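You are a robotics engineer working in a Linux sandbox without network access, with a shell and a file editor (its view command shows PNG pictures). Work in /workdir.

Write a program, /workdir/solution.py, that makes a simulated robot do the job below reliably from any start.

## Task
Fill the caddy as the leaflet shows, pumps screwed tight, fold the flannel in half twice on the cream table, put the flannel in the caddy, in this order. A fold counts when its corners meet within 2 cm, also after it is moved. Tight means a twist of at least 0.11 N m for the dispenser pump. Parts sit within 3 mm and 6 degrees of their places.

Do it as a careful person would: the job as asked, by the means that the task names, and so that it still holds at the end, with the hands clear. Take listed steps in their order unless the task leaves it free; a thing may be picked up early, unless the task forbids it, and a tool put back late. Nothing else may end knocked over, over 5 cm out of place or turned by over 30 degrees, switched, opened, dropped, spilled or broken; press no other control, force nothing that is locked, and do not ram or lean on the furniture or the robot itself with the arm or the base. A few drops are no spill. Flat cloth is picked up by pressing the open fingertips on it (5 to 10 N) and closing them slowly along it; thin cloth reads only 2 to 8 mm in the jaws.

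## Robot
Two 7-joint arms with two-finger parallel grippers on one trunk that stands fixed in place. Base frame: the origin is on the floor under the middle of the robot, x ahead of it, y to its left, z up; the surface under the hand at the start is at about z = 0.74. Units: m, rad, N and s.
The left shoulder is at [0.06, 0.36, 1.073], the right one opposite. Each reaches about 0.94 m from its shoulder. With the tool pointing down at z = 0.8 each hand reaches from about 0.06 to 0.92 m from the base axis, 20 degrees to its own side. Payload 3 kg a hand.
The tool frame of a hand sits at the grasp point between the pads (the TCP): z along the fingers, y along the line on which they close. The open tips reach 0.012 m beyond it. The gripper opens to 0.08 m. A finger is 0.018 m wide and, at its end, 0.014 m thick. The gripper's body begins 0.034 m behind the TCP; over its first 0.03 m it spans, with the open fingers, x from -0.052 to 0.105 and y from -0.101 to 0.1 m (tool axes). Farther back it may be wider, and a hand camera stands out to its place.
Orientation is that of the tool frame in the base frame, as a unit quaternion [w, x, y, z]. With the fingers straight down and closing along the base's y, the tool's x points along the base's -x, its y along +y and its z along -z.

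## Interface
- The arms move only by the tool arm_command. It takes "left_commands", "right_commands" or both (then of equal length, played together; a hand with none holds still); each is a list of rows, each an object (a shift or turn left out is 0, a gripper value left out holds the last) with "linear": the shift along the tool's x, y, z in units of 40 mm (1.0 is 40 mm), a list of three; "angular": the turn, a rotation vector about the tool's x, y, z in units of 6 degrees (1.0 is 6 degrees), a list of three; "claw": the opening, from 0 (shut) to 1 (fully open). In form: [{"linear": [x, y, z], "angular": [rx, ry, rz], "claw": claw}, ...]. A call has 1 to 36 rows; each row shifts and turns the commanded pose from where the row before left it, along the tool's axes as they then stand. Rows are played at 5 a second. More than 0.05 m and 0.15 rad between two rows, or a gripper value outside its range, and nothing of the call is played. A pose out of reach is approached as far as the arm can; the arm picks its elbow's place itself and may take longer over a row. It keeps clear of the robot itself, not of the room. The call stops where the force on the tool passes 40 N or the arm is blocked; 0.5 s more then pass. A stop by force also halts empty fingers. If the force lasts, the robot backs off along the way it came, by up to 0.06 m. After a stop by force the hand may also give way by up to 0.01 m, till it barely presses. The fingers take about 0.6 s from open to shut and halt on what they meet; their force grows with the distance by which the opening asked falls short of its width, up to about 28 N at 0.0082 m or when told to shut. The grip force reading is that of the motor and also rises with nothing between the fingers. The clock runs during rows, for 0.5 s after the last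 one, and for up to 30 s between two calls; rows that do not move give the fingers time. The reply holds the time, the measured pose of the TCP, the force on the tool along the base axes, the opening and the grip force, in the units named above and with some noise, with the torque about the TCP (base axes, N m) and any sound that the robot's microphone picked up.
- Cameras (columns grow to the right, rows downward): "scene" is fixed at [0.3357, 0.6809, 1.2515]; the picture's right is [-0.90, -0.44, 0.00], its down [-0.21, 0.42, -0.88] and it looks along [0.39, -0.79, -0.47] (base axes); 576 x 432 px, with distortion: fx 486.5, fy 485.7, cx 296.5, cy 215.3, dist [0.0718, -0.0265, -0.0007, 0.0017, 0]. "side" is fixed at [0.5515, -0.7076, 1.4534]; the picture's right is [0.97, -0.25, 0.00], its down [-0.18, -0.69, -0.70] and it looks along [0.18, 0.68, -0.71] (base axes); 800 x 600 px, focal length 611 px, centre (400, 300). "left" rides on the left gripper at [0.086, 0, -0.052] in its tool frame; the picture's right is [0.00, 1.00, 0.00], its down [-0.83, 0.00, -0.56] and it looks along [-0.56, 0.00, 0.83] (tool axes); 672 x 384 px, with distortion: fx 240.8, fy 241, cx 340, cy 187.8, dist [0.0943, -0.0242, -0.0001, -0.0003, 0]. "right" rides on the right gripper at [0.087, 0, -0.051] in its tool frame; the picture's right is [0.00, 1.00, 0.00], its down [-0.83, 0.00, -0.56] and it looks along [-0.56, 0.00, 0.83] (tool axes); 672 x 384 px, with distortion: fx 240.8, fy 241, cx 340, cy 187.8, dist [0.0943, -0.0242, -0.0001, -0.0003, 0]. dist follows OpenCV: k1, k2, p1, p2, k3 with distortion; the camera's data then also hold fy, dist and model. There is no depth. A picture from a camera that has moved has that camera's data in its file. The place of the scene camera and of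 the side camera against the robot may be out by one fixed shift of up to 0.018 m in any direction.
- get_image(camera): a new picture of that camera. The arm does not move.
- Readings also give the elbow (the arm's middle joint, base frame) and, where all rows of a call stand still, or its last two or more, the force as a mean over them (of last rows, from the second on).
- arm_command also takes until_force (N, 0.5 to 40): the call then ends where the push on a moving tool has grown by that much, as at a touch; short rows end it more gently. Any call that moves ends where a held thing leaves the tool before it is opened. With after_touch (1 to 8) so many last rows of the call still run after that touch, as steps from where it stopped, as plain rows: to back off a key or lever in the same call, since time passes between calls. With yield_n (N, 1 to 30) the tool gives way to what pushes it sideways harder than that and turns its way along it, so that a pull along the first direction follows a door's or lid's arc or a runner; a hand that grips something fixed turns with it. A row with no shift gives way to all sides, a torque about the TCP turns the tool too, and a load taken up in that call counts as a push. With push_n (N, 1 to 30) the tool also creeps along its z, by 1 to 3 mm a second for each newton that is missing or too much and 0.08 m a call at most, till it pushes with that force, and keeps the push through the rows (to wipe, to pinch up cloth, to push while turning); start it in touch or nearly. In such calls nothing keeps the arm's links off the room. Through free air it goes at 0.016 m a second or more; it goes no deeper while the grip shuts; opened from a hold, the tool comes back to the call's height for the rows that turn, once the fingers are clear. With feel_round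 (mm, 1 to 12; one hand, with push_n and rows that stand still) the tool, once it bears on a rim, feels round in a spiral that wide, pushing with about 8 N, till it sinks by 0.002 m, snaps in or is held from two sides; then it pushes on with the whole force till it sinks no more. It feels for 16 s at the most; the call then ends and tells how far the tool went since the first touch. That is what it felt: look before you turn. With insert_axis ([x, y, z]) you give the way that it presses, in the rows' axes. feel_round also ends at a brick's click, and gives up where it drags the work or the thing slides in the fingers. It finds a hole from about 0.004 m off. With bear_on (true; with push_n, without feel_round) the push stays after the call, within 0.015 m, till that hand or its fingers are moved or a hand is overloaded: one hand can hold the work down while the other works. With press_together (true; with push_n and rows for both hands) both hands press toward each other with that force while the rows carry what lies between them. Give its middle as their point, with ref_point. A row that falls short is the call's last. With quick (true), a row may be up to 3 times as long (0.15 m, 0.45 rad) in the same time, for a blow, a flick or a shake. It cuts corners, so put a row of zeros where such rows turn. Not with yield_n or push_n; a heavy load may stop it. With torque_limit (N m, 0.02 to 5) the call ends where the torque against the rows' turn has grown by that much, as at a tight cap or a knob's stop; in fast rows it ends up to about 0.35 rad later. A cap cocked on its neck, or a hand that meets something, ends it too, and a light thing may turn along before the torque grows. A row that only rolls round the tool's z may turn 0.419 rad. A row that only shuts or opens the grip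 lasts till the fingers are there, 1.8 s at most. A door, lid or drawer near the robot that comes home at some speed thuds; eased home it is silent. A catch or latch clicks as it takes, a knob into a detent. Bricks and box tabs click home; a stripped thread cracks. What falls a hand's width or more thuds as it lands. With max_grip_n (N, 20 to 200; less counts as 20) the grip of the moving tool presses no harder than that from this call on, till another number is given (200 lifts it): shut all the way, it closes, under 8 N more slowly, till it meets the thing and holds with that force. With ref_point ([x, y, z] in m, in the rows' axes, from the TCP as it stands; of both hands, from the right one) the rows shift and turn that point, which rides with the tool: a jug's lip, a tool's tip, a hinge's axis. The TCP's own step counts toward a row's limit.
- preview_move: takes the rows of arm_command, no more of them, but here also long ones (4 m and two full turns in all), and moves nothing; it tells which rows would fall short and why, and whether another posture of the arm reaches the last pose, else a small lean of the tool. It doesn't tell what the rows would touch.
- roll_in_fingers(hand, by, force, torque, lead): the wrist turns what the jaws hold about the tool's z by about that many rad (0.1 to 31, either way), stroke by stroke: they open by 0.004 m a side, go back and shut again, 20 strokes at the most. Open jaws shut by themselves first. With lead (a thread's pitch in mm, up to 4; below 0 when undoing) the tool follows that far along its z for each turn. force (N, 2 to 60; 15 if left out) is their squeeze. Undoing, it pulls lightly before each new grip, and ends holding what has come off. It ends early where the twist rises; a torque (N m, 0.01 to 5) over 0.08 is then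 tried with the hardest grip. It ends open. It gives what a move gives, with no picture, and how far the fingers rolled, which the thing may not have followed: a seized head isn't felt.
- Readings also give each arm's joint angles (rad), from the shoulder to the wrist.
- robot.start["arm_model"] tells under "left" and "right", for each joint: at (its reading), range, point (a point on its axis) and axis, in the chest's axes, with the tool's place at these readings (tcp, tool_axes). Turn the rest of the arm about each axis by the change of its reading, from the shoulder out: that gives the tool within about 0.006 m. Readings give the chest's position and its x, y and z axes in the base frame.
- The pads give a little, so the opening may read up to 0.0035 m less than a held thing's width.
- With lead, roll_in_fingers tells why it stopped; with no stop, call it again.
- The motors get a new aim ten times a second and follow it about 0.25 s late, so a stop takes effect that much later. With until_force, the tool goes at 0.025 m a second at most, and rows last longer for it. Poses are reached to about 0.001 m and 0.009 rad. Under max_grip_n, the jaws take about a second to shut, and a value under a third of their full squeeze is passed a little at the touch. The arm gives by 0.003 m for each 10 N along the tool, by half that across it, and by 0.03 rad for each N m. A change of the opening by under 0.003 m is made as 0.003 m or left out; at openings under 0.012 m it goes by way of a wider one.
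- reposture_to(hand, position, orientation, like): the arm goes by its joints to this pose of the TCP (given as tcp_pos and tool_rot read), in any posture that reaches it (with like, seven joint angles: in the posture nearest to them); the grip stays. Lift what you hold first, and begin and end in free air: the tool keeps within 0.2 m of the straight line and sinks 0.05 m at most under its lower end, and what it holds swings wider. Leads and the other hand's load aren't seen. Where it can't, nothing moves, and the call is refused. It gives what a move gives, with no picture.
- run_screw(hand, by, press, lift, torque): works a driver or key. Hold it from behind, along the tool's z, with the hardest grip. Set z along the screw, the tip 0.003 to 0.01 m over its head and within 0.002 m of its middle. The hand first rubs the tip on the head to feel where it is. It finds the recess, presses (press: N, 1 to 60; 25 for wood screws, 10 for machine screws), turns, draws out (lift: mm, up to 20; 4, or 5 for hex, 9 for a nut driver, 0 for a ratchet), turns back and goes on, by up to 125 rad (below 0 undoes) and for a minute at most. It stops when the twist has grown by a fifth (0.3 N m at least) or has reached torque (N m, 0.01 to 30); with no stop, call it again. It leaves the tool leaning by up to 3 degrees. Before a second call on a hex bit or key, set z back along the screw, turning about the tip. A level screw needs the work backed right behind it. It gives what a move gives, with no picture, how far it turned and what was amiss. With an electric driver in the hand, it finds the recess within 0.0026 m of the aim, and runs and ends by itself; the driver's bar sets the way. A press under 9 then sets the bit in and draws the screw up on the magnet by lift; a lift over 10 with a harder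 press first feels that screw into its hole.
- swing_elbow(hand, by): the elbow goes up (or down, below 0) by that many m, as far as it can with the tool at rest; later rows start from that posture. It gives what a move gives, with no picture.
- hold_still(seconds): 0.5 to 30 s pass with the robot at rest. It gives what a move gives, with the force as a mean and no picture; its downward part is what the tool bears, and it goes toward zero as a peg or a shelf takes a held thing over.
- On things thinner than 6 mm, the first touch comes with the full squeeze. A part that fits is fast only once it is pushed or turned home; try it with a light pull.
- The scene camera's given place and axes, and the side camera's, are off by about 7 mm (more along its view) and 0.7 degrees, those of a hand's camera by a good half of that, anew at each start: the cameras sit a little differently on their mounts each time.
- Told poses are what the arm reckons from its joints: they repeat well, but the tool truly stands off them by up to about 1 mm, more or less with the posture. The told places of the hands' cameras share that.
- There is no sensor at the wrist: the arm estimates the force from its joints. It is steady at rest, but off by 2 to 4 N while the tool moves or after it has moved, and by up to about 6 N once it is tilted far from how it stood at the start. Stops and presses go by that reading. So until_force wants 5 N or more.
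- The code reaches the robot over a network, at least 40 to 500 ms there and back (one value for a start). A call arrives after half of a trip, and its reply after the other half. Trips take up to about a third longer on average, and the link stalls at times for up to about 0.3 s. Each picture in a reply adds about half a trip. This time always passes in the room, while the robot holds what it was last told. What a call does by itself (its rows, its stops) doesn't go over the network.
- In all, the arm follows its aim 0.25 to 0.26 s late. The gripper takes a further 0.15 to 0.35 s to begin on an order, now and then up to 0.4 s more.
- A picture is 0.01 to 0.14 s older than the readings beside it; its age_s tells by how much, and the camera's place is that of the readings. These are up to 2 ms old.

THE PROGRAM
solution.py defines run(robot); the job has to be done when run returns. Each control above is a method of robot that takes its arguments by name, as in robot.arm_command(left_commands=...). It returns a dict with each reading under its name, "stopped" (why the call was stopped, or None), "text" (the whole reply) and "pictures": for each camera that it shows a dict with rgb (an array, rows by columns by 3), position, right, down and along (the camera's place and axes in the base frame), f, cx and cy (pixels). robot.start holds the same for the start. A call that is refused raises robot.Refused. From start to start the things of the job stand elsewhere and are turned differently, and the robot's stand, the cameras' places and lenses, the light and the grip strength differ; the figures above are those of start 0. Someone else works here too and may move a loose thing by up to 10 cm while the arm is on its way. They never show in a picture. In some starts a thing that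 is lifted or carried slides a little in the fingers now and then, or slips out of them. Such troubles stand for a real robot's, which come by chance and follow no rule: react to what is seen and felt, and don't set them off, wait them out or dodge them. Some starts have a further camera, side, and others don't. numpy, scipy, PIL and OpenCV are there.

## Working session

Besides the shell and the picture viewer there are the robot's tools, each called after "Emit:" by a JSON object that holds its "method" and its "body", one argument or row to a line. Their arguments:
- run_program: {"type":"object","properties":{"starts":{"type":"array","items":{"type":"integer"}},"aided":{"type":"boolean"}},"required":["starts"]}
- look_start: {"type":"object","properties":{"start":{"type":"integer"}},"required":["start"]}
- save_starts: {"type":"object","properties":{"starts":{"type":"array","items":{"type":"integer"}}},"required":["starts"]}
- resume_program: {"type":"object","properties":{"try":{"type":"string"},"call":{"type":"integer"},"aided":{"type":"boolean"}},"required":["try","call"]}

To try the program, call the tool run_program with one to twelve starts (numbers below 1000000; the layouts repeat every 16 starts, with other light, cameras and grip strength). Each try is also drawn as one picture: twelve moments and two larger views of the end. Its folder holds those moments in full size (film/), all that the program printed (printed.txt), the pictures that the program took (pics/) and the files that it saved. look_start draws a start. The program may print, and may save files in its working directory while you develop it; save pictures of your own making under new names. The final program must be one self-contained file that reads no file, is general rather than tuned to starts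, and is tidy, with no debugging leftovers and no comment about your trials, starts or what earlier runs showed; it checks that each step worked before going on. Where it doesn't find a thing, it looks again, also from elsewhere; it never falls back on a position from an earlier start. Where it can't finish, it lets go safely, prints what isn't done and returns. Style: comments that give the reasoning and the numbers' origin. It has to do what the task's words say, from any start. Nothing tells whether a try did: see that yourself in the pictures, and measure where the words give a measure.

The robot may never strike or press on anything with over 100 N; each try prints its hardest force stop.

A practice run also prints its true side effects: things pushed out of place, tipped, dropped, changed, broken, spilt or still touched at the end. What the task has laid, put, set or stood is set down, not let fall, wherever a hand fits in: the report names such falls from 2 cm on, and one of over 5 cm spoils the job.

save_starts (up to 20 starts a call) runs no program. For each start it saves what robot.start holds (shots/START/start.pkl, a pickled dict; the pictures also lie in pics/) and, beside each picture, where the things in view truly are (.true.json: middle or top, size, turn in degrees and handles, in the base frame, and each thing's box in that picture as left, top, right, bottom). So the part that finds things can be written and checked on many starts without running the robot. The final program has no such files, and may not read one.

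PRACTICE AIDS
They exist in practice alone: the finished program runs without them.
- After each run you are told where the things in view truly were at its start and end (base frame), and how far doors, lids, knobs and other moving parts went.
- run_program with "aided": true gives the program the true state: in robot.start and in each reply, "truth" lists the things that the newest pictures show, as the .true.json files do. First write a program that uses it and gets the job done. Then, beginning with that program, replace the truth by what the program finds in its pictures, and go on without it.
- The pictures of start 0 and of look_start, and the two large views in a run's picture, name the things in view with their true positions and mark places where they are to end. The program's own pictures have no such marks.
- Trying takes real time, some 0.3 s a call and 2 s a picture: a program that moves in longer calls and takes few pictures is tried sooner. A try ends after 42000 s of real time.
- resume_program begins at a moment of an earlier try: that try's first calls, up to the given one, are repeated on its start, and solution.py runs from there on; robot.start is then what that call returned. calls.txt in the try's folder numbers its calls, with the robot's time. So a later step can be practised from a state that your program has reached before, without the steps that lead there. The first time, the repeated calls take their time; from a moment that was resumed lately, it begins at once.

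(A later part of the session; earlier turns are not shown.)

Emit:
{"method": "run_program", "body": {
  "starts": [1012,1013,1014,1015,1016,1017,1018,1019,1024,1025,1026,1027]
}}

```text
start 1012: the program ran to its end; ended at 738 s after 296 calls; force stops 0; side effects: none; picture: runs/053_start1012/film.png
truly, at the start (base frame, m): caddy middle [0.851, -0.329, 0.755], turned -92.0 degrees; hand wash bottle middle [0.633, -0.181, 0.789], turned -79.0 degrees; hand lotion bottle middle [0.636, -0.295, 0.789], turned -102.0 degrees; soap bar middle [0.705, -0.157, 0.771], turned 8.0 degrees; dispenser pump middle [0.639, -0.427, 0.805], turned -108.0 degrees; dispenser pump middle [0.62, -0.484, 0.805], turned -108.0 degrees; flannel middle [0.765, 0.273, 0.761], its own corners [[0.864, 0.296, 0.744], [0.808, 0.173, 0.743], [0.818, 0.22, 0.769], [0.692, 0.39, 0.743]], 31% lying open; cream table top [0.915, -0.02, 0.74], turned -90.0 degrees; caddy top [0.85, -0.36, 0.746], turned -92.0 degrees; pump holder middle [0.636, -0.457, 0.777], turned -108.0 degrees
truly, at the end (base frame, m): caddy middle [0.833, -0.315, 0.755], turned -93.0 degrees; hand wash bottle middle [0.769, -0.215, 0.795], turned -93.0 degrees; hand lotion bottle middle [0.904, -0.221, 0.795], turned -93.0 degrees; soap bar middle [0.837, -0.219, 0.777], turned -93.0 degrees; dispenser pump middle [0.898, -0.223, 0.822], turned -74.0 degrees; dispenser pump middle [0.762, -0.216, 0.822], turned -85.0 degrees; flannel middle [0.825, -0.346, 0.758], its own corners [[0.746, -0.39, 0.769], [0.752, -0.405, 0.761], [0.749, -0.4, 0.755], [0.75, -0.399, 0.749]], 28% lying open; cream table top [0.915, -0.02, 0.74], turned -90.0 degrees; caddy top [0.831, -0.345, 0.746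], turned -93.0 degrees; pump holder middle [0.636, -0.457, 0.777], turned -108.0 degrees
Trying again: the soap slipped out of the fingers
Trying again: the pump slipped out of the fingers

start 1013: the program ran to its end; ended at 673 s after 233 calls; force stops 0; side effects: none; picture: runs/053_start1013/film.png
truly, at the start (base frame, m): caddy middle [0.816, -0.211, 0.755], turned -87.0 degrees; hand wash bottle middle [0.613, -0.192, 0.789], turned -92.0 degrees; hand lotion bottle middle [0.647, -0.305, 0.789], turned -75.0 degrees; soap bar middle [0.597, -0.13, 0.771], turned 3.0 degrees; dispenser pump middle [0.677, -0.401, 0.805], turned -122.0 degrees; dispenser pump middle [0.645, -0.451, 0.805], turned -122.0 degrees; flannel middle [0.765, 0.273, 0.761], its own corners [[0.864, 0.296, 0.744], [0.808, 0.173, 0.743], [0.818, 0.22, 0.769], [0.692, 0.39, 0.743]], 31% lying open; cream table top [0.915, -0.02, 0.74], turned -90.0 degrees; caddy top [0.818, -0.242, 0.746], turned -87.0 degrees; pump holder middle [0.667, -0.43, 0.777], turned -122.0 degrees
truly, at the end (base frame, m): caddy middle [0.818, -0.231, 0.755], turned -98.0 degrees; hand wash bottle middle [0.763, -0.125, 0.795], turned -98.0 degrees; hand lotion bottle middle [0.898, -0.145, 0.795], turned -8.0 degrees; soap bar middle [0.831, -0.135, 0.777], turned 81.0 degrees; dispenser pump middle [0.891, -0.145, 0.822], turned -95.0 degrees; dispenser pump middle [0.756, -0.125, 0.822], turned -94.0 degrees; flannel middle [0.804, -0.267, 0.759], its own corners [[0.723, -0.312, 0.77], [0.732, -0.322, 0.761], [0.727, -0.317, 0.755], [0.728, -0.315, 0.749]], 27% lying open; cream table top [0.915, -0.02, 0.74], turned -90.0 degrees; caddy top [0.813, -0.261, 0.746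], turned -98.0 degrees; pump holder middle [0.667, -0.43, 0.777], turned -122.0 degrees

start 1014: the program ran to its end; ended at 447 s after 186 calls; force stops 0; side effects: none; picture: runs/053_start1014/film.png
truly, at the start (base frame, m): caddy middle [0.826, -0.237, 0.755], turned -108.0 degrees; hand wash bottle middle [0.612, -0.203, 0.789], turned -68.0 degrees; hand lotion bottle middle [0.608, -0.318, 0.789], turned -85.0 degrees; soap bar middle [0.604, -0.095, 0.771], turned 28.0 degrees; dispenser pump middle [0.72, -0.471, 0.805], turned -97.0 degrees; dispenser pump middle [0.713, -0.531, 0.805], turned -97.0 degrees; flannel middle [0.765, 0.273, 0.761], its own corners [[0.864, 0.297, 0.744], [0.808, 0.173, 0.743], [0.818, 0.22, 0.769], [0.692, 0.39, 0.743]], 31% lying open; cream table top [0.915, -0.02, 0.74], turned -90.0 degrees; caddy top [0.817, -0.267, 0.746], turned -108.0 degrees; pump holder middle [0.724, -0.502, 0.777], turned -97.0 degrees
truly, at the end (base frame, m): caddy middle [0.733, -0.197, 0.755], turned -78.0 degrees; hand wash bottle middle [0.646, -0.118, 0.795], turned -78.0 degrees; hand lotion bottle middle [0.779, -0.089, 0.795], turned -77.0 degrees; soap bar middle [0.712, -0.104, 0.777], turned 102.0 degrees; dispenser pump middle [0.773, -0.092, 0.822], turned -65.0 degrees; dispenser pump middle [0.583, -0.151, 0.754], turned 24.0 degrees; flannel middle [0.765, 0.273, 0.761], its own corners [[0.864, 0.297, 0.744], [0.808, 0.173, 0.743], [0.818, 0.22, 0.769], [0.692, 0.39, 0.743]], 31% lying open; cream table top [0.915, -0.02, 0.74], turned -90.0 degrees; caddy top [0.739, -0.227, 0.746], turned -78.0 degrees; pump holder middle [0.724, -0.502, 0.777], turned -97.0 degrees
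Trying again: the pump slipped out of the fingers
Trying again: the pump cannot be taken where it is
Trying again: the pump cannot be taken where it is
Trying again: the pump cannot be taken where it is
Trying again: the pump cannot be taken where it is
Trying again: the pump cannot be taken where it is
Stopped: the pump cannot be taken where it is. Not done: screw a pump onto the hand wash; make room beside the caddy; fold the flannel twice; slide the caddy back; lay the flannel in the caddy; see it lie neatly there

start 1015: the program ran to its end; ended at 644 s after 250 calls; force stops 0; side effects: none; picture: runs/053_start1015/film.png
truly, at the start (base frame, m): caddy middle [0.822, -0.213, 0.755], turned -98.0 degrees; hand wash bottle middle [0.655, -0.182, 0.789], turned -87.0 degrees; hand lotion bottle middle [0.608, -0.307, 0.789], turned -91.0 degrees; soap bar middle [0.636, -0.024, 0.771], turned 32.0 degrees; dispenser pump middle [0.629, -0.403, 0.805], turned -98.0 degrees; dispenser pump middle [0.621, -0.462, 0.805], turned -98.0 degrees; flannel middle [0.765, 0.273, 0.761], its own corners [[0.864, 0.296, 0.744], [0.808, 0.173, 0.743], [0.818, 0.22, 0.769], [0.692, 0.39, 0.743]], 31% lying open; cream table top [0.915, -0.02, 0.74], turned -90.0 degrees; caddy top [0.817, -0.244, 0.746], turned -98.0 degrees; pump holder middle [0.632, -0.433, 0.777], turned -98.0 degrees
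truly, at the end (base frame, m): caddy middle [0.801, -0.233, 0.755], turned -97.0 degrees; hand wash bottle middle [0.746, -0.128, 0.795], turned -97.0 degrees; hand lotion bottle middle [0.88, -0.147, 0.795], turned -7.0 degrees; soap bar middle [0.813, -0.138, 0.777], turned 83.0 degrees; dispenser pump middle [0.873, -0.147, 0.822], turned -88.0 degrees; dispenser pump middle [0.739, -0.128, 0.822], turned -90.0 degrees; flannel middle [0.791, -0.265, 0.759], its own corners [[0.72, -0.316, 0.77], [0.721, -0.317, 0.761], [0.709, -0.313, 0.755], [0.709, -0.311, 0.749]], 27% lying open; cream table top [0.915, -0.02, 0.74], turned -90.0 degrees; caddy top [0.797, -0.264, 0.746], turned -97.0 degrees; pump holder middle [0.632, -0.433, 0.777], turned -98.0 degrees
Trying again: the hand lotion is not where it was

start 1016: the program ran to its end; ended at 642 s after 243 calls; force stops 0; side effects: none; picture: runs/053_start1016/film.png
truly, at the start (base frame, m): caddy middle [0.852, -0.306, 0.755], turned -106.0 degrees; hand wash bottle middle [0.65, -0.189, 0.789], turned -106.0 degrees; hand lotion bottle middle [0.673, -0.277, 0.789], turned -104.0 degrees; soap bar middle [0.721, -0.101, 0.771], turned 0.0 degrees; dispenser pump middle [0.655, -0.45, 0.805], turned -90.0 degrees; dispenser pump middle [0.655, -0.51, 0.805], turned -90.0 degrees; flannel middle [0.765, 0.273, 0.761], its own corners [[0.864, 0.296, 0.744], [0.808, 0.173, 0.743], [0.818, 0.22, 0.769], [0.692, 0.39, 0.743]], 31% lying open; cream table top [0.915, -0.02, 0.74], turned -90.0 degrees; caddy top [0.843, -0.336, 0.746], turned -106.0 degrees; pump holder middle [0.662, -0.48, 0.777], turned -90.0 degrees
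truly, at the end (base frame, m): caddy middle [0.831, -0.282, 0.755], turned -106.0 degrees; hand wash bottle middle [0.791, -0.17, 0.795], turned 164.0 degrees; hand lotion bottle middle [0.922, -0.206, 0.795], turned -106.0 degrees; soap bar middle [0.857, -0.189, 0.777], turned 74.0 degrees; dispenser pump middle [0.915, -0.205, 0.822], turned -100.0 degrees; dispenser pump middle [0.784, -0.169, 0.822], turned -100.0 degrees; flannel middle [0.812, -0.308, 0.76], its own corners [[0.722, -0.337, 0.772], [0.734, -0.346, 0.763], [0.731, -0.347, 0.756], [0.729, -0.346, 0.75]], 27% lying open; cream table top [0.915, -0.02, 0.74], turned -90.0 degrees; caddy top [0.823, -0.311, 0.746], turned -106.0 degrees; pump holder middle [0.662, -0.48, 0.777], turned -90.0 degrees

start 1017: the program ran to its end; ended at 654 s after 245 calls; force stops 0; side effects: none; picture: runs/053_start1017/film.png
truly, at the start (base frame, m): caddy middle [0.839, -0.325, 0.755], turned -75.0 degrees; hand wash bottle middle [0.636, -0.204, 0.789], turned -79.0 degrees; hand lotion bottle middle [0.614, -0.285, 0.789], turned -64.0 degrees; soap bar middle [0.719, -0.009, 0.771], turned -9.0 degrees; dispenser pump middle [0.627, -0.363, 0.805], turned -90.0 degrees; dispenser pump middle [0.627, -0.423, 0.805], turned -90.0 degrees; flannel middle [0.765, 0.273, 0.761], its own corners [[0.864, 0.296, 0.744], [0.808, 0.173, 0.743], [0.818, 0.22, 0.769], [0.692, 0.39, 0.743]], 31% lying open; cream table top [0.915, -0.02, 0.74], turned -90.0 degrees; caddy top [0.847, -0.355, 0.746], turned -75.0 degrees; pump holder middle [0.634, -0.393, 0.777], turned -90.0 degrees
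truly, at the end (base frame, m): caddy middle [0.819, -0.324, 0.755], turned -75.0 degrees; hand wash bottle middle [0.728, -0.249, 0.795], turned 16.0 degrees; hand lotion bottle middle [0.858, -0.213, 0.795], turned 16.0 degrees; soap bar middle [0.793, -0.232, 0.777], turned -74.0 degrees; dispenser pump middle [0.851, -0.215, 0.822], turned -72.0 degrees; dispenser pump middle [0.721, -0.25, 0.822], turned -80.0 degrees; flannel middle [0.828, -0.355, 0.76], its own corners [[0.776, -0.43, 0.769], [0.783, -0.429, 0.761], [0.776, -0.43, 0.755], [0.775, -0.429, 0.749]], 26% lying open; cream table top [0.915, -0.02, 0.74], turned -90.0 degrees; caddy top [0.827, -0.354, 0.746], turned -75.0 degrees; pump holder middle [0.634, -0.393, 0.777], turned -90.0 degrees
Trying again: the hand lotion slipped out of the fingers

start 1018: the program ran to its end; ended at 622 s after 231 calls; force stops 0; side effects: none; picture: runs/053_start1018/film.png
truly, at the start (base frame, m): caddy middle [0.791, -0.174, 0.755], turned -97.0 degrees; hand wash bottle middle [0.631, -0.203, 0.789], turned -83.0 degrees; hand lotion bottle middle [0.622, -0.326, 0.789], turned -71.0 degrees; soap bar middle [0.634, -0.068, 0.771], turned -27.0 degrees; dispenser pump middle [0.625, -0.404, 0.805], turned -103.0 degrees; dispenser pump middle [0.611, -0.463, 0.805], turned -103.0 degrees; flannel middle [0.765, 0.273, 0.761], its own corners [[0.864, 0.297, 0.744], [0.808, 0.173, 0.743], [0.818, 0.22, 0.769], [0.692, 0.39, 0.743]], 31% lying open; cream table top [0.915, -0.02, 0.74], turned -90.0 degrees; caddy top [0.788, -0.205, 0.746], turned -97.0 degrees; pump holder middle [0.625, -0.435, 0.777], turned -103.0 degrees
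truly, at the end (base frame, m): caddy middle [0.787, -0.195, 0.755], turned -87.0 degrees; hand wash bottle middle [0.713, -0.103, 0.795], turned -87.0 degrees; hand lotion bottle middle [0.849, -0.095, 0.795], turned 3.0 degrees; soap bar middle [0.781, -0.099, 0.777], turned 93.0 degrees; dispenser pump middle [0.842, -0.096, 0.822], turned -80.0 degrees; dispenser pump middle [0.706, -0.105, 0.822], turned -79.0 degrees; flannel middle [0.782, -0.229, 0.76], its own corners [[0.716, -0.292, 0.771], [0.723, -0.294, 0.762], [0.721, -0.299, 0.754], [0.719, -0.294, 0.749]], 27% lying open; cream table top [0.915, -0.02, 0.74], turned -90.0 degrees; caddy top [0.789, -0.226, 0.746], turned -87.0 degrees; pump holder middle [0.625, -0.435, 0.777], turned -103.0 degrees

start 1019: the program ran to its end; ended at 954 s after 344 calls; force stops 0; side effects: none; picture: runs/053_start1019/film.png
truly, at the start (base frame, m): caddy middle [0.851, -0.273, 0.755], turned -112.0 degrees; hand wash bottle middle [0.655, -0.184, 0.789], turned -67.0 degrees; hand lotion bottle middle [0.64, -0.303, 0.789], turned -53.0 degrees; soap bar middle [0.637, -0.066, 0.771], turned -25.0 degrees; dispenser pump middle [0.647, -0.439, 0.805], turned -91.0 degrees; dispenser pump middle [0.646, -0.499, 0.805], turned -91.0 degrees; flannel middle [0.765, 0.273, 0.761], its own corners [[0.864, 0.296, 0.744], [0.808, 0.173, 0.743], [0.818, 0.22, 0.769], [0.692, 0.39, 0.743]], 31% lying open; cream table top [0.915, -0.02, 0.74], turned -90.0 degrees; caddy top [0.84, -0.302, 0.746], turned -112.0 degrees; pump holder middle [0.654, -0.469, 0.777], turned -91.0 degrees
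truly, at the end (base frame, m): caddy middle [0.824, -0.278, 0.755], turned -103.0 degrees; hand wash bottle middle [0.777, -0.17, 0.795], turned -103.0 degrees; hand lotion bottle middle [0.91, -0.199, 0.795], turned -103.0 degrees; soap bar middle [0.844, -0.185, 0.777], turned -102.0 degrees; dispenser pump middle [0.903, -0.198, 0.822], turned -100.0 degrees; dispenser pump middle [0.77, -0.169, 0.822], turned -99.0 degrees; flannel middle [0.809, -0.313, 0.759], its own corners [[0.737, -0.358, 0.761], [0.729, -0.36, 0.755], [0.724, -0.355, 0.749], [0.724, -0.348, 0.763]], 27% lying open; cream table top [0.915, -0.02, 0.74], turned -90.0 degrees; caddy top [0.817, -0.308, 0.746], turned -103.0 degrees; pump holder middle [0.654, -0.469, 0.777], turned -91.0 degrees
Folding anew: the flannel's corners lie 32 mm apart.

start 1024: the program ran to its end; ended at 657 s after 249 calls; force stops 1, the hardest at 40 N; side effects: none; picture: runs/053_start1024/film.png
truly, at the start (base frame, m): caddy middle [0.823, -0.261, 0.755], turned -95.0 degrees; hand wash bottle middle [0.597, -0.214, 0.789], turned -89.0 degrees; hand lotion bottle middle [0.65, -0.313, 0.789], turned -86.0 degrees; soap bar middle [0.634, -0.119, 0.771], turned -3.0 degrees; dispenser pump middle [0.641, -0.386, 0.805], turned -90.0 degrees; dispenser pump middle [0.641, -0.446, 0.805], turned -90.0 degrees; flannel middle [0.765, 0.273, 0.761], its own corners [[0.864, 0.297, 0.744], [0.808, 0.173, 0.743], [0.818, 0.22, 0.769], [0.692, 0.39, 0.743]], 31% lying open; cream table top [0.915, -0.02, 0.74], turned -90.0 degrees; caddy top [0.82, -0.292, 0.746], turned -95.0 degrees
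truly, at the end (base frame, m): caddy middle [0.795, -0.278, 0.755], turned -79.0 degrees; hand wash bottle middle [0.709, -0.197, 0.795], turned -167.0 degrees; hand lotion bottle middle [0.842, -0.17, 0.795], turned 12.0 degrees; soap bar middle [0.776, -0.185, 0.777], turned -78.0 degrees; dispenser pump middle [0.835, -0.172, 0.822], turned -77.0 degrees; dispenser pump middle [0.702, -0.2, 0.822], turned -72.0 degrees; flannel middle [0.797, -0.306, 0.759], its own corners [[0.73, -0.37, 0.764], [0.749, -0.378, 0.761], [0.741, -0.375, 0.755], [0.728, -0.376, 0.749]], 28% lying open; cream table top [0.915, -0.02, 0.74], turned -90.0 degrees; caddy top [0.801, -0.308, 0.746], turned -79.0 degrees; pump holder middle [0.648, -0.416, 0.777], turned -90.0 degrees

start 1025: the program ran to its end; ended at 608 s after 230 calls; force stops 0; side effects: none; picture: runs/053_start1025/film.png
truly, at the start (base frame, m): caddy middle [0.837, -0.288, 0.755], turned -62.0 degrees; hand wash bottle middle [0.614, -0.2, 0.789], turned -79.0 degrees; hand lotion bottle middle [0.643, -0.324, 0.789], turned -70.0 degrees; soap bar middle [0.639, -0.087, 0.771], turned 14.0 degrees; dispenser pump middle [0.629, -0.403, 0.805], turned -101.0 degrees; dispenser pump middle [0.618, -0.462, 0.805], turned -101.0 degrees; flannel middle [0.765, 0.273, 0.761], its own corners [[0.864, 0.296, 0.744], [0.808, 0.173, 0.743], [0.818, 0.22, 0.769], [0.692, 0.39, 0.743]], 31% lying open; cream table top [0.915, -0.02, 0.74], turned -90.0 degrees; caddy top [0.851, -0.316, 0.746], turned -62.0 degrees; pump holder middle [0.63, -0.434, 0.777], turned -101.0 degrees
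truly, at the end (base frame, m): caddy middle [0.818, -0.278, 0.755], turned -72.0 degrees; hand wash bottle middle [0.723, -0.208, 0.795], turned -72.0 degrees; hand lotion bottle middle [0.854, -0.166, 0.795], turned 19.0 degrees; soap bar middle [0.789, -0.187, 0.777], turned 109.0 degrees; dispenser pump middle [0.847, -0.169, 0.822], turned -67.0 degrees; dispenser pump middle [0.717, -0.211, 0.822], turned -64.0 degrees; flannel middle [0.82, -0.315, 0.758], its own corners [[0.766, -0.391, 0.769], [0.785, -0.394, 0.761], [0.773, -0.394, 0.755], [0.772, -0.394, 0.749]], 28% lying open; cream table top [0.915, -0.02, 0.74], turned -90.0 degrees; caddy top [0.828, -0.307, 0.746], turned -72.0 degrees; pump holder middle [0.63, -0.434, 0.777], turned -101.0 degrees

start 1026: the program ran to its end; ended at 681 s after 240 calls; force stops 0; side effects: none; picture: runs/053_start1026/film.png
truly, at the start (base frame, m): caddy middle [0.829, -0.226, 0.755], turned -111.0 degrees; hand wash bottle middle [0.649, -0.221, 0.789], turned -93.0 degrees; hand lotion bottle middle [0.616, -0.29, 0.789], turned -80.0 degrees; soap bar middle [0.667, -0.001, 0.771], turned 22.0 degrees; dispenser pump middle [0.657, -0.442, 0.805], turned -111.0 degrees; dispenser pump middle [0.636, -0.499, 0.805], turned -111.0 degrees; flannel middle [0.765, 0.273, 0.761], its own corners [[0.864, 0.296, 0.744], [0.808, 0.173, 0.743], [0.818, 0.22, 0.769], [0.692, 0.39, 0.743]], 31% lying open; cream table top [0.915, -0.02, 0.74], turned -90.0 degrees; caddy top [0.818, -0.255, 0.746], turned -111.0 degrees; pump holder middle [0.653, -0.473, 0.777], turned -111.0 degrees
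truly, at the end (base frame, m): caddy middle [0.824, -0.229, 0.755], turned -112.0 degrees; hand wash bottle middle [0.798, -0.113, 0.795], turned -22.0 degrees; hand lotion bottle middle [0.923, -0.165, 0.795], turned -112.0 degrees; soap bar middle [0.861, -0.139, 0.777], turned 67.0 degrees; dispenser pump middle [0.917, -0.162, 0.822], turned -112.0 degrees; dispenser pump middle [0.791, -0.111, 0.822], turned -106.0 degrees; flannel middle [0.805, -0.262, 0.759], its own corners [[0.718, -0.294, 0.767], [0.724, -0.299, 0.76], [0.723, -0.298, 0.754], [0.721, -0.294, 0.749]], 27% lying open; cream table top [0.915, -0.02, 0.74], turned -90.0 degrees; caddy top [0.812, -0.257, 0.746], turned -112.0 degrees; pump holder middle [0.653, -0.473, 0.777], turned -111.0 degrees

start 1027: the program ran to its end; ended at 664 s after 252 calls; force stops 0; side effects: none; picture: runs/053_start1027/film.png
truly, at the start (base frame, m): caddy middle [0.831, -0.212, 0.755], turned -93.0 degrees; hand wash bottle middle [0.656, -0.208, 0.789], turned -117.0 degrees; hand lotion bottle middle [0.664, -0.309, 0.789], turned -105.0 degrees; soap bar middle [0.654, -0.003, 0.771], turned 16.0 degrees; dispenser pump middle [0.674, -0.449, 0.805], turned -122.0 degrees; dispenser pump middle [0.642, -0.501, 0.805], turned -122.0 degrees; flannel middle [0.765, 0.273, 0.761], its own corners [[0.864, 0.297, 0.744], [0.808, 0.173, 0.743], [0.818, 0.22, 0.769], [0.692, 0.39, 0.743]], 31% lying open; cream table top [0.915, -0.02, 0.74], turned -90.0 degrees; caddy top [0.829, -0.243, 0.746], turned -93.0 degrees; pump holder middle [0.664, -0.479, 0.777], turned -122.0 degrees
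truly, at the end (base frame, m): caddy middle [0.831, -0.232, 0.755], turned -92.0 degrees; hand wash bottle middle [0.766, -0.133, 0.795], turned 178.0 degrees; hand lotion bottle middle [0.901, -0.138, 0.795], turned -92.0 degrees; soap bar middle [0.834, -0.136, 0.777], turned -92.0 degrees; dispenser pump middle [0.894, -0.139, 0.822], turned -86.0 degrees; dispenser pump middle [0.759, -0.134, 0.822], turned -85.0 degrees; flannel middle [0.823, -0.269, 0.76], its own corners [[0.751, -0.325, 0.77], [0.755, -0.326, 0.762], [0.755, -0.33, 0.754], [0.753, -0.325, 0.749]], 26% lying open; cream table top [0.915, -0.02, 0.74], turned -90.0 degrees; caddy top [0.829, -0.263, 0.746], turned -92.0 degrees; pump holder middle [0.664, -0.479, 0.777], turned -122.0 degrees
```

```bash
cd /workdir; md5sum solution.py; cat > /tmp/gaps.py <<'E'
import numpy as np, itertools
D={1012:[[0.746,-0.39,0.769],[0.752,-0.405,0.761],[0.749,-0.4,0.755],[0.75,-0.399,0.749],-93],
1013:[[0.723,-0.312,0.77],[0.732,-0.322,0.761],[0.727,-0.317,0.755],[0.728,-0.315,0.749],-98],
1015:[[0.72,-0.316,0.77],[0.721,-0.317,0.761],[0.709,-0.313,0.755],[0.709,-0.311,0.749],-97],
1016:[[0.722,-0.337,0.772],[0.734,-0.346,0.763],[0.731,-0.347,0.756],[0.729,-0.346,0.75],-106],
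1017:[[0.776,-0.43,0.769],[0.783,-0.429,0.761],[0.776,-0.43,0.755],[0.775,-0.429,0.749],-75],
1018:[[0.716,-0.292,0.771],[0.723,-0.294,0.762],[0.721,-0.299,0.754],[0.719,-0.294,0.749],-87],
1019:[[0.737,-0.358,0.761],[0.729,-0.36,0.755],[0.724,-0.355,0.749],[0.724,-0.348,0.763],-103],
1024:[[0.73,-0.37,0.764],[0.749,-0.378,0.761],[0.741,-0.375,0.755],[0.728,-0.376,0.749],-79],
1025:[[0.766,-0.391,0.769],[0.785,-0.394,0.761],[0.773,-0.394,0.755],[0.772,-0.394,0.749],-72],
1026:[[0.718,-0.294,0.767],[0.724,-0.299,0.76],[0.723,-0.298,0.754],[0.721,-0.294,0.749],-112],
1027:[[0.751,-0.325,0.77],[0.755,-0.326,0.762],[0.755,-0.33,0.754],[0.753,-0.325,0.749],-92]}
A=[]
for k,v in D.items():
    c=np.array(sorted(v[:4],key=lambda p:p[2]))*1000; a=np.radians(v[4]+90); R=np.array([[np.cos(a),-np.sin(a)],[np.sin(a),np.cos(a)]])
    r=(c[:,:2]-c[0,:2])@R; A.append(r)
    print(k,'gap %.1f'%max(np.linalg.norm(p[:2]-q[:2]) for p,q in itertools.combinations(c,2)),'3d %.1f'%max(np.linalg.norm(p-q) for p,q in itertools.combinations(c,2)),r[1:].round(0).tolist())
print(np.mean(A,0).round(1),np.std(A,0).round(1))
E
python3 /tmp/gaps.py; cat runs/053_start1024/printed.txt; grep -v "arm_command$\|get_image$" runs/053_start1024/calls.txt | head; ls runs/053_start1014/pics | tail -30
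```

```text
a7856afbdbc96fe8f702e145bd17ac24  solution.py
1012 gap 16.2 3d 22.3 [[-1.0, -1.0], [2.0, -6.0], [-4.0, 9.0]]
1013 gap 13.5 3d 21.8 [[-1.0, -2.0], [5.0, -6.0], [-5.0, 2.0]]
1015 gap 13.4 3d 24.2 [[0.0, -2.0], [13.0, -4.0], [12.0, -4.0]]
1016 gap 15.0 3d 24.8 [[2.0, -0.0], [5.0, 1.0], [-9.0, 7.0]]
1017 gap 8.0 3d 20.0 [[1.0, -1.0], [8.0, -2.0], [1.0, -1.0]]
1018 gap 8.6 3d 22.3 [[2.0, -5.0], [4.0, -0.0], [-3.0, 2.0]]
1019 gap 16.4 3d 17.9 [[6.0, -4.0], [13.0, 0.0], [-2.0, 7.0]]
1024 gap 21.1 3d 24.3 [[13.0, -1.0], [20.0, -6.0], [3.0, 6.0]]
1025 gap 19.2 3d 21.1 [[1.0, -0.0], [12.0, -4.0], [-5.0, 5.0]]
1026 gap 7.8 3d 18.2 [[3.0, -3.0], [5.0, -4.0], [-3.0, -1.0]]
1027 gap 6.4 3d 21.1 [[2.0, -5.0], [2.0, -1.0], [-2.0, -0.0]]
[[ 0.   0. ]
 [ 2.6 -2.3]
 [ 8.1 -2.9]
 [-1.6  2.8]] [[0.  0. ]
 [3.8 1.6]
 [5.5 2.6]
 [5.2 3.8]]
121 297.4 s roll_in_fingers
122 322.4 s roll_in_fingers
136 412.9 s roll_in_fingers
137 436.0 s roll_in_fingers
185_right.json
185_right.png
187_right.json
187_right.png
189_right.json
189_right.png
192_right.json
192_right.png
194_right.json
194_right.png
196_right.json
196_right.png
198_right.json
198_right.png
200_right.json
200_right.png
202_right.json
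202_right.png
205_right.json
205_right.png
207_right.json
207_right.png
209_right.json
209_right.png
211_right.json
211_right.png
213_right.json
213_right.png
215_right.json
215_right.png
```

View /workdir/runs/053_start1014/film.png

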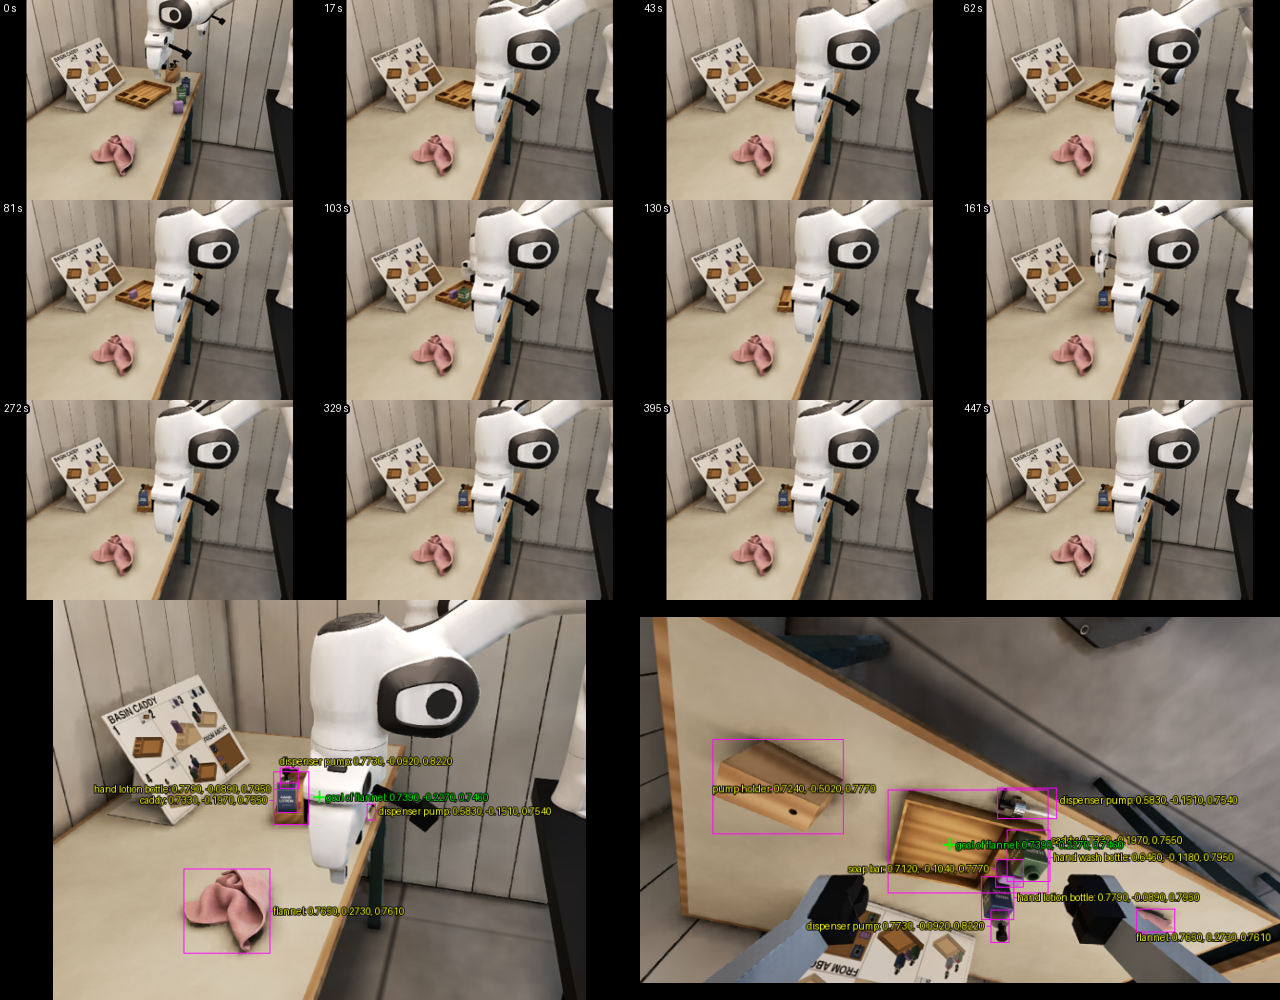

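View /workdir/runs/053_start1024/film.png

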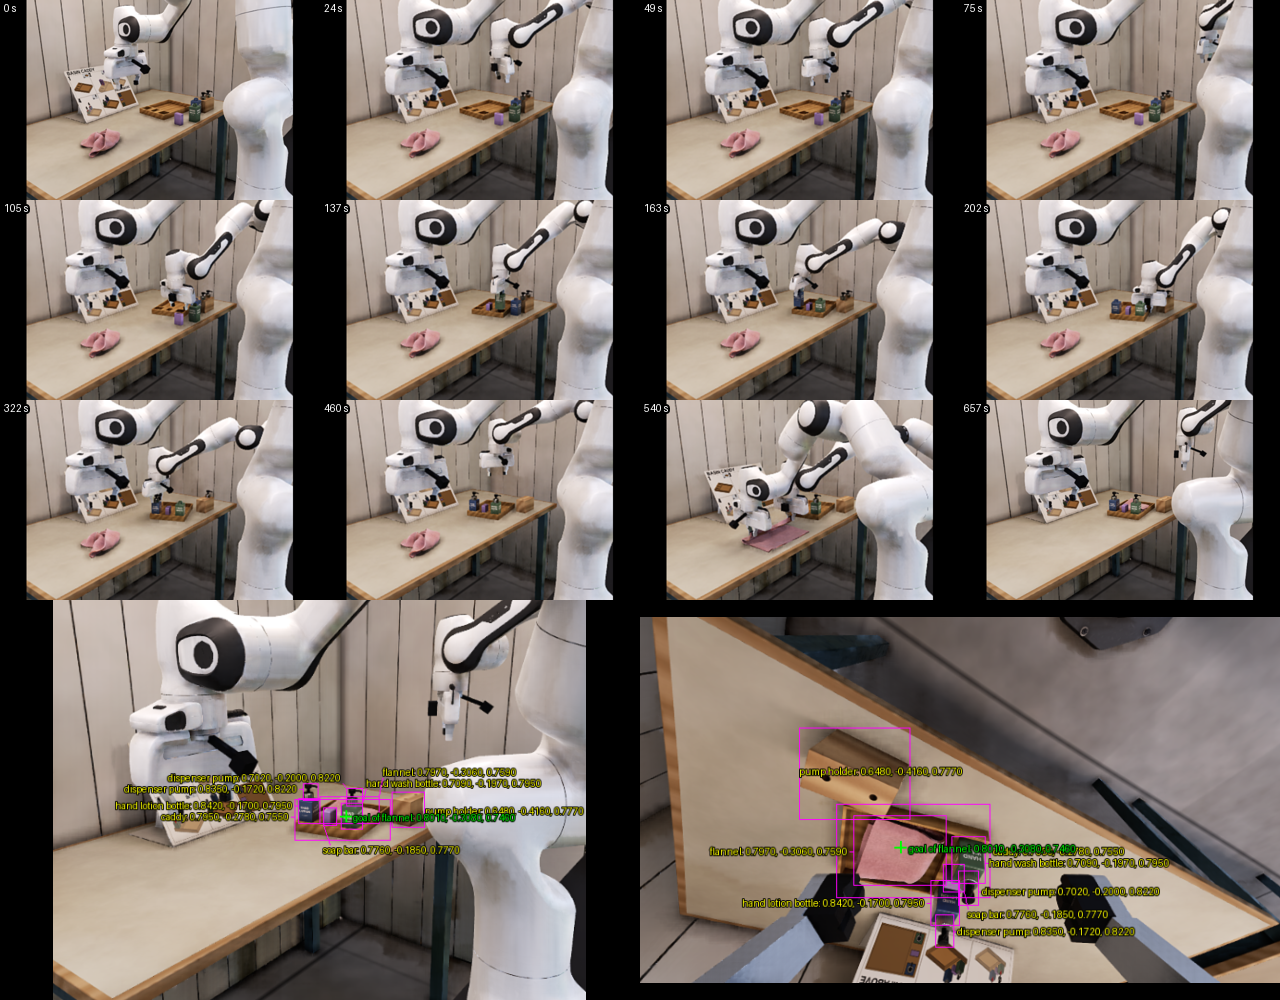

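```bash
cd /workdir; cat src/67_sliding.py; cat src/45_outline.py | sed -n 85,139p; cat /tmp/t16.py; sed -n 246,283p src/80_flannel.py
```

```text
# ---------------------------------------------------------------------------------------------
# Planning slides. A pump is screwed with the fingers straight down, and the far pocket stands
# beyond that reach. So the caddy is slid nearer by one of its walls, and afterwards slid back.
# ---------------------------------------------------------------------------------------------
WALL_GRIP = 0.024       # the TCP's height on the caddy's wall: the tips stay 6 mm above its floor
WALL_OPENING = 0.024
MOST_PRYING = 0.03      # kg m: friction on more than this pries open pads 18 mm wide that press with 20 N
NEW_GRIP = 0.25         # taking hold anew takes as long as sliding so far
POCKETS = Pose.standing(POCKET_X, 0.0, 0.0, 0.0)
# Steps to the neighbours on the grid, and knight's moves: a grip allows only some 25 degrees of direction.
STEPS = ([step for step in itertools.product((-1, 0, 1), repeat=3) if any(step)]
         + [(x, y, 0) for x, y in itertools.product((-2, -1, 1, 2), repeat=2) if abs(x) != abs(y)])


class SlideSearch:
    """A search over a grid of the caddy's poses: its middle pocket's place (20 mm) and its yaw (10 degrees)."""

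    def __init__(self, scene):
        self.scene, self.start = scene, scene.caddy.pose
        self.riders = scene.riders()
        self.walls = CADDY.skin[CADDY.skin[:, 2] > RIM / 2]
        # The leaflet stands just behind the caddy, up to 6 degrees askew. Past LEAFLET_X the caddy
        # keeps in front of any such line that clears where it has stood.
        stood = np.vstack([pose.points(self.walls) for pose in (scene.home, self.start)])
        self.ys = np.arange(TOP[2], TOP[3], 0.01)
        lines = stood[:, 0] + 0.005 - 0.1 * np.abs(self.ys[:, None] - stood[:, 1])
        self.backs = np.maximum(lines.max(1), LEAFLET_X)
        # A bound that it has passed already must not keep it from setting off.
        self.leeway = np.maximum(self.overstep(self.start) + 0.001, 0.0)

    def wall_grips(self):
        """Grips on the caddy's walls, in its own frame, that have room beside what stands in it."""
        spots = ([((x, -0.095), 90) for x in (-0.04, 0.0, 0.05)] + [((0.127, y), 0) for y in (-0.06, 0.0, 0.06)]
                 + [((x, y), 0) for x in (-0.1255, -0.0672) for y in (-POCKET_Y, POCKET_Y)])
        grips = [Pose(at(xy, WALL_GRIP + abs(lean) * 1e-4), tool(across + side, lean))
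                 for lean, (xy, across), side in itertools.product((0, 15, -15, 30, -30), spots, (-90, 90))]
        return [grip for grip in grips if all(
            thing.gap((self.start @ grip).points(gripper(WALL_OPENING)) + UP * above) > LEAST_ROOM
            for thing in self.riders for above in (0.0, HOVER / 2, HOVER))]

    @functools.lru_cache(maxsize=4096)
    def pose(self, node):
        return (self.start @ POCKETS).shifted(at(node, 0.0) * 0.02).turned(10 * node[2]) @ POCKETS.inverse()

    def overstep(self, pose):
        """How far the caddy passes each bound there: the leaflet, the table's edge, the search's range, a thing."""
        points, home = pose.points(self.walls), self.scene.home
        return np.array([(points[:, 0] - np.interp(points[:, 1], self.ys, self.backs)).max(),
                         TOP[0] - 0.02 - points[:, 0].min(), abs(pose.p[1] - home.p[1] - 0.06) - 0.22,
                         math.radians(pose.angle_to(home) - 65) * 0.1, GOOD_ROOM - self.scene.room(points, *self.riders)])

    @functools.lru_cache(maxsize=4096)
    def free(self, node):
        return np.all(self.overstep(self.pose(node)) < self.leeway)

    def holds(self, node, grip):
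        pose = self.pose(node) @ grip
        return (self.scene.hand.reaches(pose) and self.scene.hand.reaches(pose.shifted(UP * HOVER))
                and self.scene.room(pose.points(gripper(WALL_OPENING)), *self.riders) > 2 * LEAST_ROOM)

    @functools.lru_cache(maxsize=4096)
    def steps(self, turns, grip):
        """The steps from this yaw on which the table's friction doesn't pry the grip open, with their effort.

        The caddy weighs about 0.3 kg and each part 0.15 kg; the weight is spread about 0.09 m round
        its centre. Friction is shared between shift and turn in the ratio of the two.
        """
        load = 0.15 * sum(thing.body not in (CADDY, PUMP) for thing in self.riders)
        centre, spread, found = POCKETS.p * load / (0.3 + load), 0.09, []
        for x, y, turn in STEPS:
            shift = self.pose((0, 0, turns)).local(self.pose((x, y, turns + turn)).points(centre)) - centre
            arc = spread * math.radians(10 * turn)
            way = math.hypot(np.linalg.norm(shift), arc)
            prying = (0.3 + load) * abs(spread * arc + np.cross(centre - grip.p, shift)[2]) / way
            found += [((x, y, turn), way * (1 + prying / MOST_PRYING / 2))] * int(prying < MOST_PRYING)
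        return found

    def routes(self, penalty):
        """Lists of legs (grip, poses), by rising effort plus penalty(last pose), both in m."""
        grips, queue, done, order = self.wall_grips(), [], set(), itertools.count()

        def push(effort, node, grip, path):
            if (node, grip) not in done:
                heapq.heappush(queue, (effort, next(order), node, grip, path))

        push(0.0, (0, 0, 0), None, [])
        while queue and queue[0][0] < math.inf:
            effort, _, node, grip, path = heapq.heappop(queue)
            if node is None:
                yield [(grip, [self.pose(node) for _, node in leg]) for grip, leg in itertools.groupby(path, lambda s: s[0])]
            elif (node, grip) not in done:
                done.add((node, grip))
                if grip is None:
                    push(effort + penalty(self.pose(node)), None, None, path)
                    for grip in grips:
                        push(effort + NEW_GRIP + tilt_of(grip) / 300, node, grip, path)
                elif self.free(node) and self.holds(node, grip):
                    push(effort, node, None, path)
                    for step, cost in self.steps(node[2], grip):
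                        after = tuple(a + b for a, b in zip(node, step))
                        if max(map(abs, step)) < 2 or self.free(tuple(np.add(node, after) / 2)):
                            push(effort + cost, after, grip, path + [(grip, after)])


    """The corner toward this heading of the upper of two layers, which from close by hides the lower one's."""
    outline = Outline(shot, 0.0)
    behind = at(outline.points[outline.farthest(angle, near)], TABLE)
    return shot.on_level(shot.project(behind), TABLE + 1.7 * LAYER)[:2]


def lower_corner(shot, inward):
    """From a hand that brings a flap toward the robot: the lower layer's corner on its side.

    The lower hem's foot is seen on the table. The flap's side stands in the upright plane through
    that line, so sight lines are cut with the plane and only those near the table are kept.
    """
    outline = Outline(shot, 0.0)
    u, v = towards(0), towards(inward)
    points = outline.points[outline.seen]
    corner = points[np.argmin(points @ (u + 3 * v))]
    along, across = (points - corner) @ u, (points - corner) @ v
    foot = (along > 0.02) & (along < 0.1) & (np.abs(across) < 0.025)
    if foot.sum() < 20:
        raise Trouble('the lower hem is not in view')
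    slope, offset = np.polyfit(along[foot], across[foot], 1)
    u, v = unit(u + slope * v), unit(v - slope * u)
    eye = shot.camera.xy
    share = ((corner - eye) @ v + offset) / np.maximum((points - eye) @ v, 1e-3)
    cut = eye + (points - eye) * share[:, None]
    low = np.abs((shot.camera.p[2] - TABLE) * (1 - share)) < 0.008
    return u * np.min((cut @ u)[low], initial=corner @ u + 0.02) + v * (corner @ v + offset)


def layer_ends(shot, corner, cream):
    """From a level look past the folded flannel's loose corners: for each layer from the lowest up, the
    upright plane through the camera in which its corner lies, as a normal and an offset along it."""
    cell, right = 0.0005, towards(heading(corner - shot.camera.xy) - 90)
    across, heights = np.meshgrid(np.arange(-0.04, 0.025, cell), np.arange(-0.005, 0.045, cell))
    plane = at(corner, TABLE) + across[..., None] * at(right, 0.0) + heights[..., None] * UP
    rgb = cv2.GaussianBlur(sample(shot.rgb, shot.project(plane)), (0, 0), 0.8)
    # The layers' edges have no sheen, so their hue sets them off even from wood and from the soap.
    logs = np.log((rgb + 4) / cream)
    red, blue = logs[..., 0] - logs[..., 1], logs[..., 2] - logs[..., 1]
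    edges = grown(grown((red > 0.12) & (-0.7 * red < blue) & (blue < 1.2 * red), -2), 2)
    layers = [blob for blob in blobs(edges, 200) if blob[:, 0].any()]
    if not layers:
        raise Trouble("the flannel's corners are not in view")
    ends = np.where(np.any(layers, axis=0), across, across.min()).max(1)
    # Heights count from where the lowest layer's end meets the table.
    foot = np.argmax(ends > np.median(ends[np.abs(heights[:, 0] - LAYER / 2) < 0.002]) - 0.004)
    above = (np.arange(len(ends)) - foot) * cell
    reach = [np.median(ends[np.abs(above - (k + 0.5) * LAYER) < 0.0016]) for k in range(3)]
    # The top layer's corner may curl up, or droop over the one below.
    curled, drooping = ends[above > 3.5 * LAYER].max(), ends[above > 2.7 * LAYER].max()
    reach.append(curled if curled > min(reach) - 0.025 else drooping)
    normals = [towards(heading(corner + right * end - shot.camera.xy) - 90) for end in reach]
    return [(normal, normal @ shot.camera.xy) for normal in normals]


from off import *
import re
A=[]
for b in sys.argv[1:]:
  for d in runs(b):
    L=open(d+'/log.txt').read(); a=None; rows=[]
    F=lambda c,yaw=0:np.round((c[:3,:2]-c[3,:2])@yawed(yaw)[:2,:2]*1000).ravel()
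    G=lambda f:1000*max(dist(p[:2],q[:2]) for p in f for q in f)
    for t,m in re.findall(r'^(over1|fold|end) cloth (\[\[.*\]\])',L,re.M):
        c=np.array(eval(m))
        if t=='over1': a=c
        elif t=='fold':
            o=np.argsort(-c[:,2]); f=c[o]; x=a[o]
            rows.append('%3s %s L%4d%4d R%4d%4d |'%(d[23:],''.join(map(str,o)),*np.round((x[1]-x[0])[:2]*1000),*np.round((x[2]-x[3])[:2]*1000))+'%4d%4d  %4d%4d  %4d%4d'%tuple(F(f))+' z%3d x%.3f gap%3.0f'%(1000*(f[0,2]-f[3,2]),f[3,0],G(f)))
        else:
            t=[x for x in pickle.load(open(sorted(glob.glob(d+'/shot_*'))[-1],'rb'))['readings']['truth'] if x['name']=='caddy'][0]
            rows[-1]+=' | end%4d%4d  %4d%4d  %4d%4d'%tuple(F(c[o],t['yaw']+90))+' gap%3.0f lean %s'%(G(c),re.findall(r'DONE clamp (\d+)',L)[-1])
    print('\n'.join(rows))
               for x, z, lean in ((0.64, 1.08, 0), (0.5, 1.02, 30), (0.5, 0.9, 25), (0.62, 0.8, 0))]
        way += [hand.leaning([x, LINE + y, TABLE + 0.03], turn - flip)
                for x, y, turn in ((0.76, 0.225, 60), (0.79, 0.085, 50), (0.69, -0.115, 45))]
        self.carry([{hand: pose} for pose in [lifted, *hand.route(lifted, way[0]), way[1]]], speed=0.15, settle=2)
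        self.carry([{hand: pose} for pose in way[2:]], speed=0.15)
        self.open_up(0.06)

    def hover(self, left, right):
        """Bring both hands over these spots, from where their cameras see them close."""
        inward, across = heading(left - right) - 90, unit(left - right)
        inset = min(0.022, (dist(left, right) - ABREAST) / 2)
        self.arms.insist(self.arms.move(
            {hand: [hand.leaning(at(spot - across * side * inset + towards(inward) * 0.02, TABLE + 0.1), inward - 90 * side)]
             for (hand, side), spot in zip(self.sides.items(), (left, right))}, opening=0.05, settle=1))

    def take_hem(self, left, right, slack=0.0):
        """Pinch a hem near both its corners, after a close look at each. Returns half the hands' distance."""
        inward = heading(left - right) - 90
        self.hover(left, right)
        seen = [Outline(hand.look()).corner(inward + side * 135, near=corner)[0]
                for (hand, side), corner in zip(self.sides.items(), (left, right))]
        if max(dist(seen[0], left), dist(seen[1], right)) > 0.05 or not 0.2 < dist(*seen) < 0.3:
            raise Trouble('the flannel is not where it was')
        left, right = seen
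        inward, across = heading(left - right) - 90, unit(left - right)
        inset = float(np.clip((dist(left, right) - slack - ABREAST) / 2, 0.008, 0.025))
        self.pinch({hand: (corner - across * side * inset, inward, side)
                    for (hand, side), corner in zip(self.sides.items(), seen)}, 1)
        return dist(left, right) / 2 - inset

    def abreast(self, half, x, z, lean=0, y=None, inward=0):
        """Both hands side by side, leaning more where they must to reach."""
        poses = {}
        for hand, side in self.sides.items():
            xy = np.array([x, LINE if y is None else y]) + towards(inward + 90) * side * max(half, ABREAST / 2)
            pose = jaw(xy, z, inward, side, lean)
            poses[hand] = pose if hand.stretch(pose) < 0.695 else hand.leaning(pose.p, inward - 90 * side, least=lean)
        return poses
```

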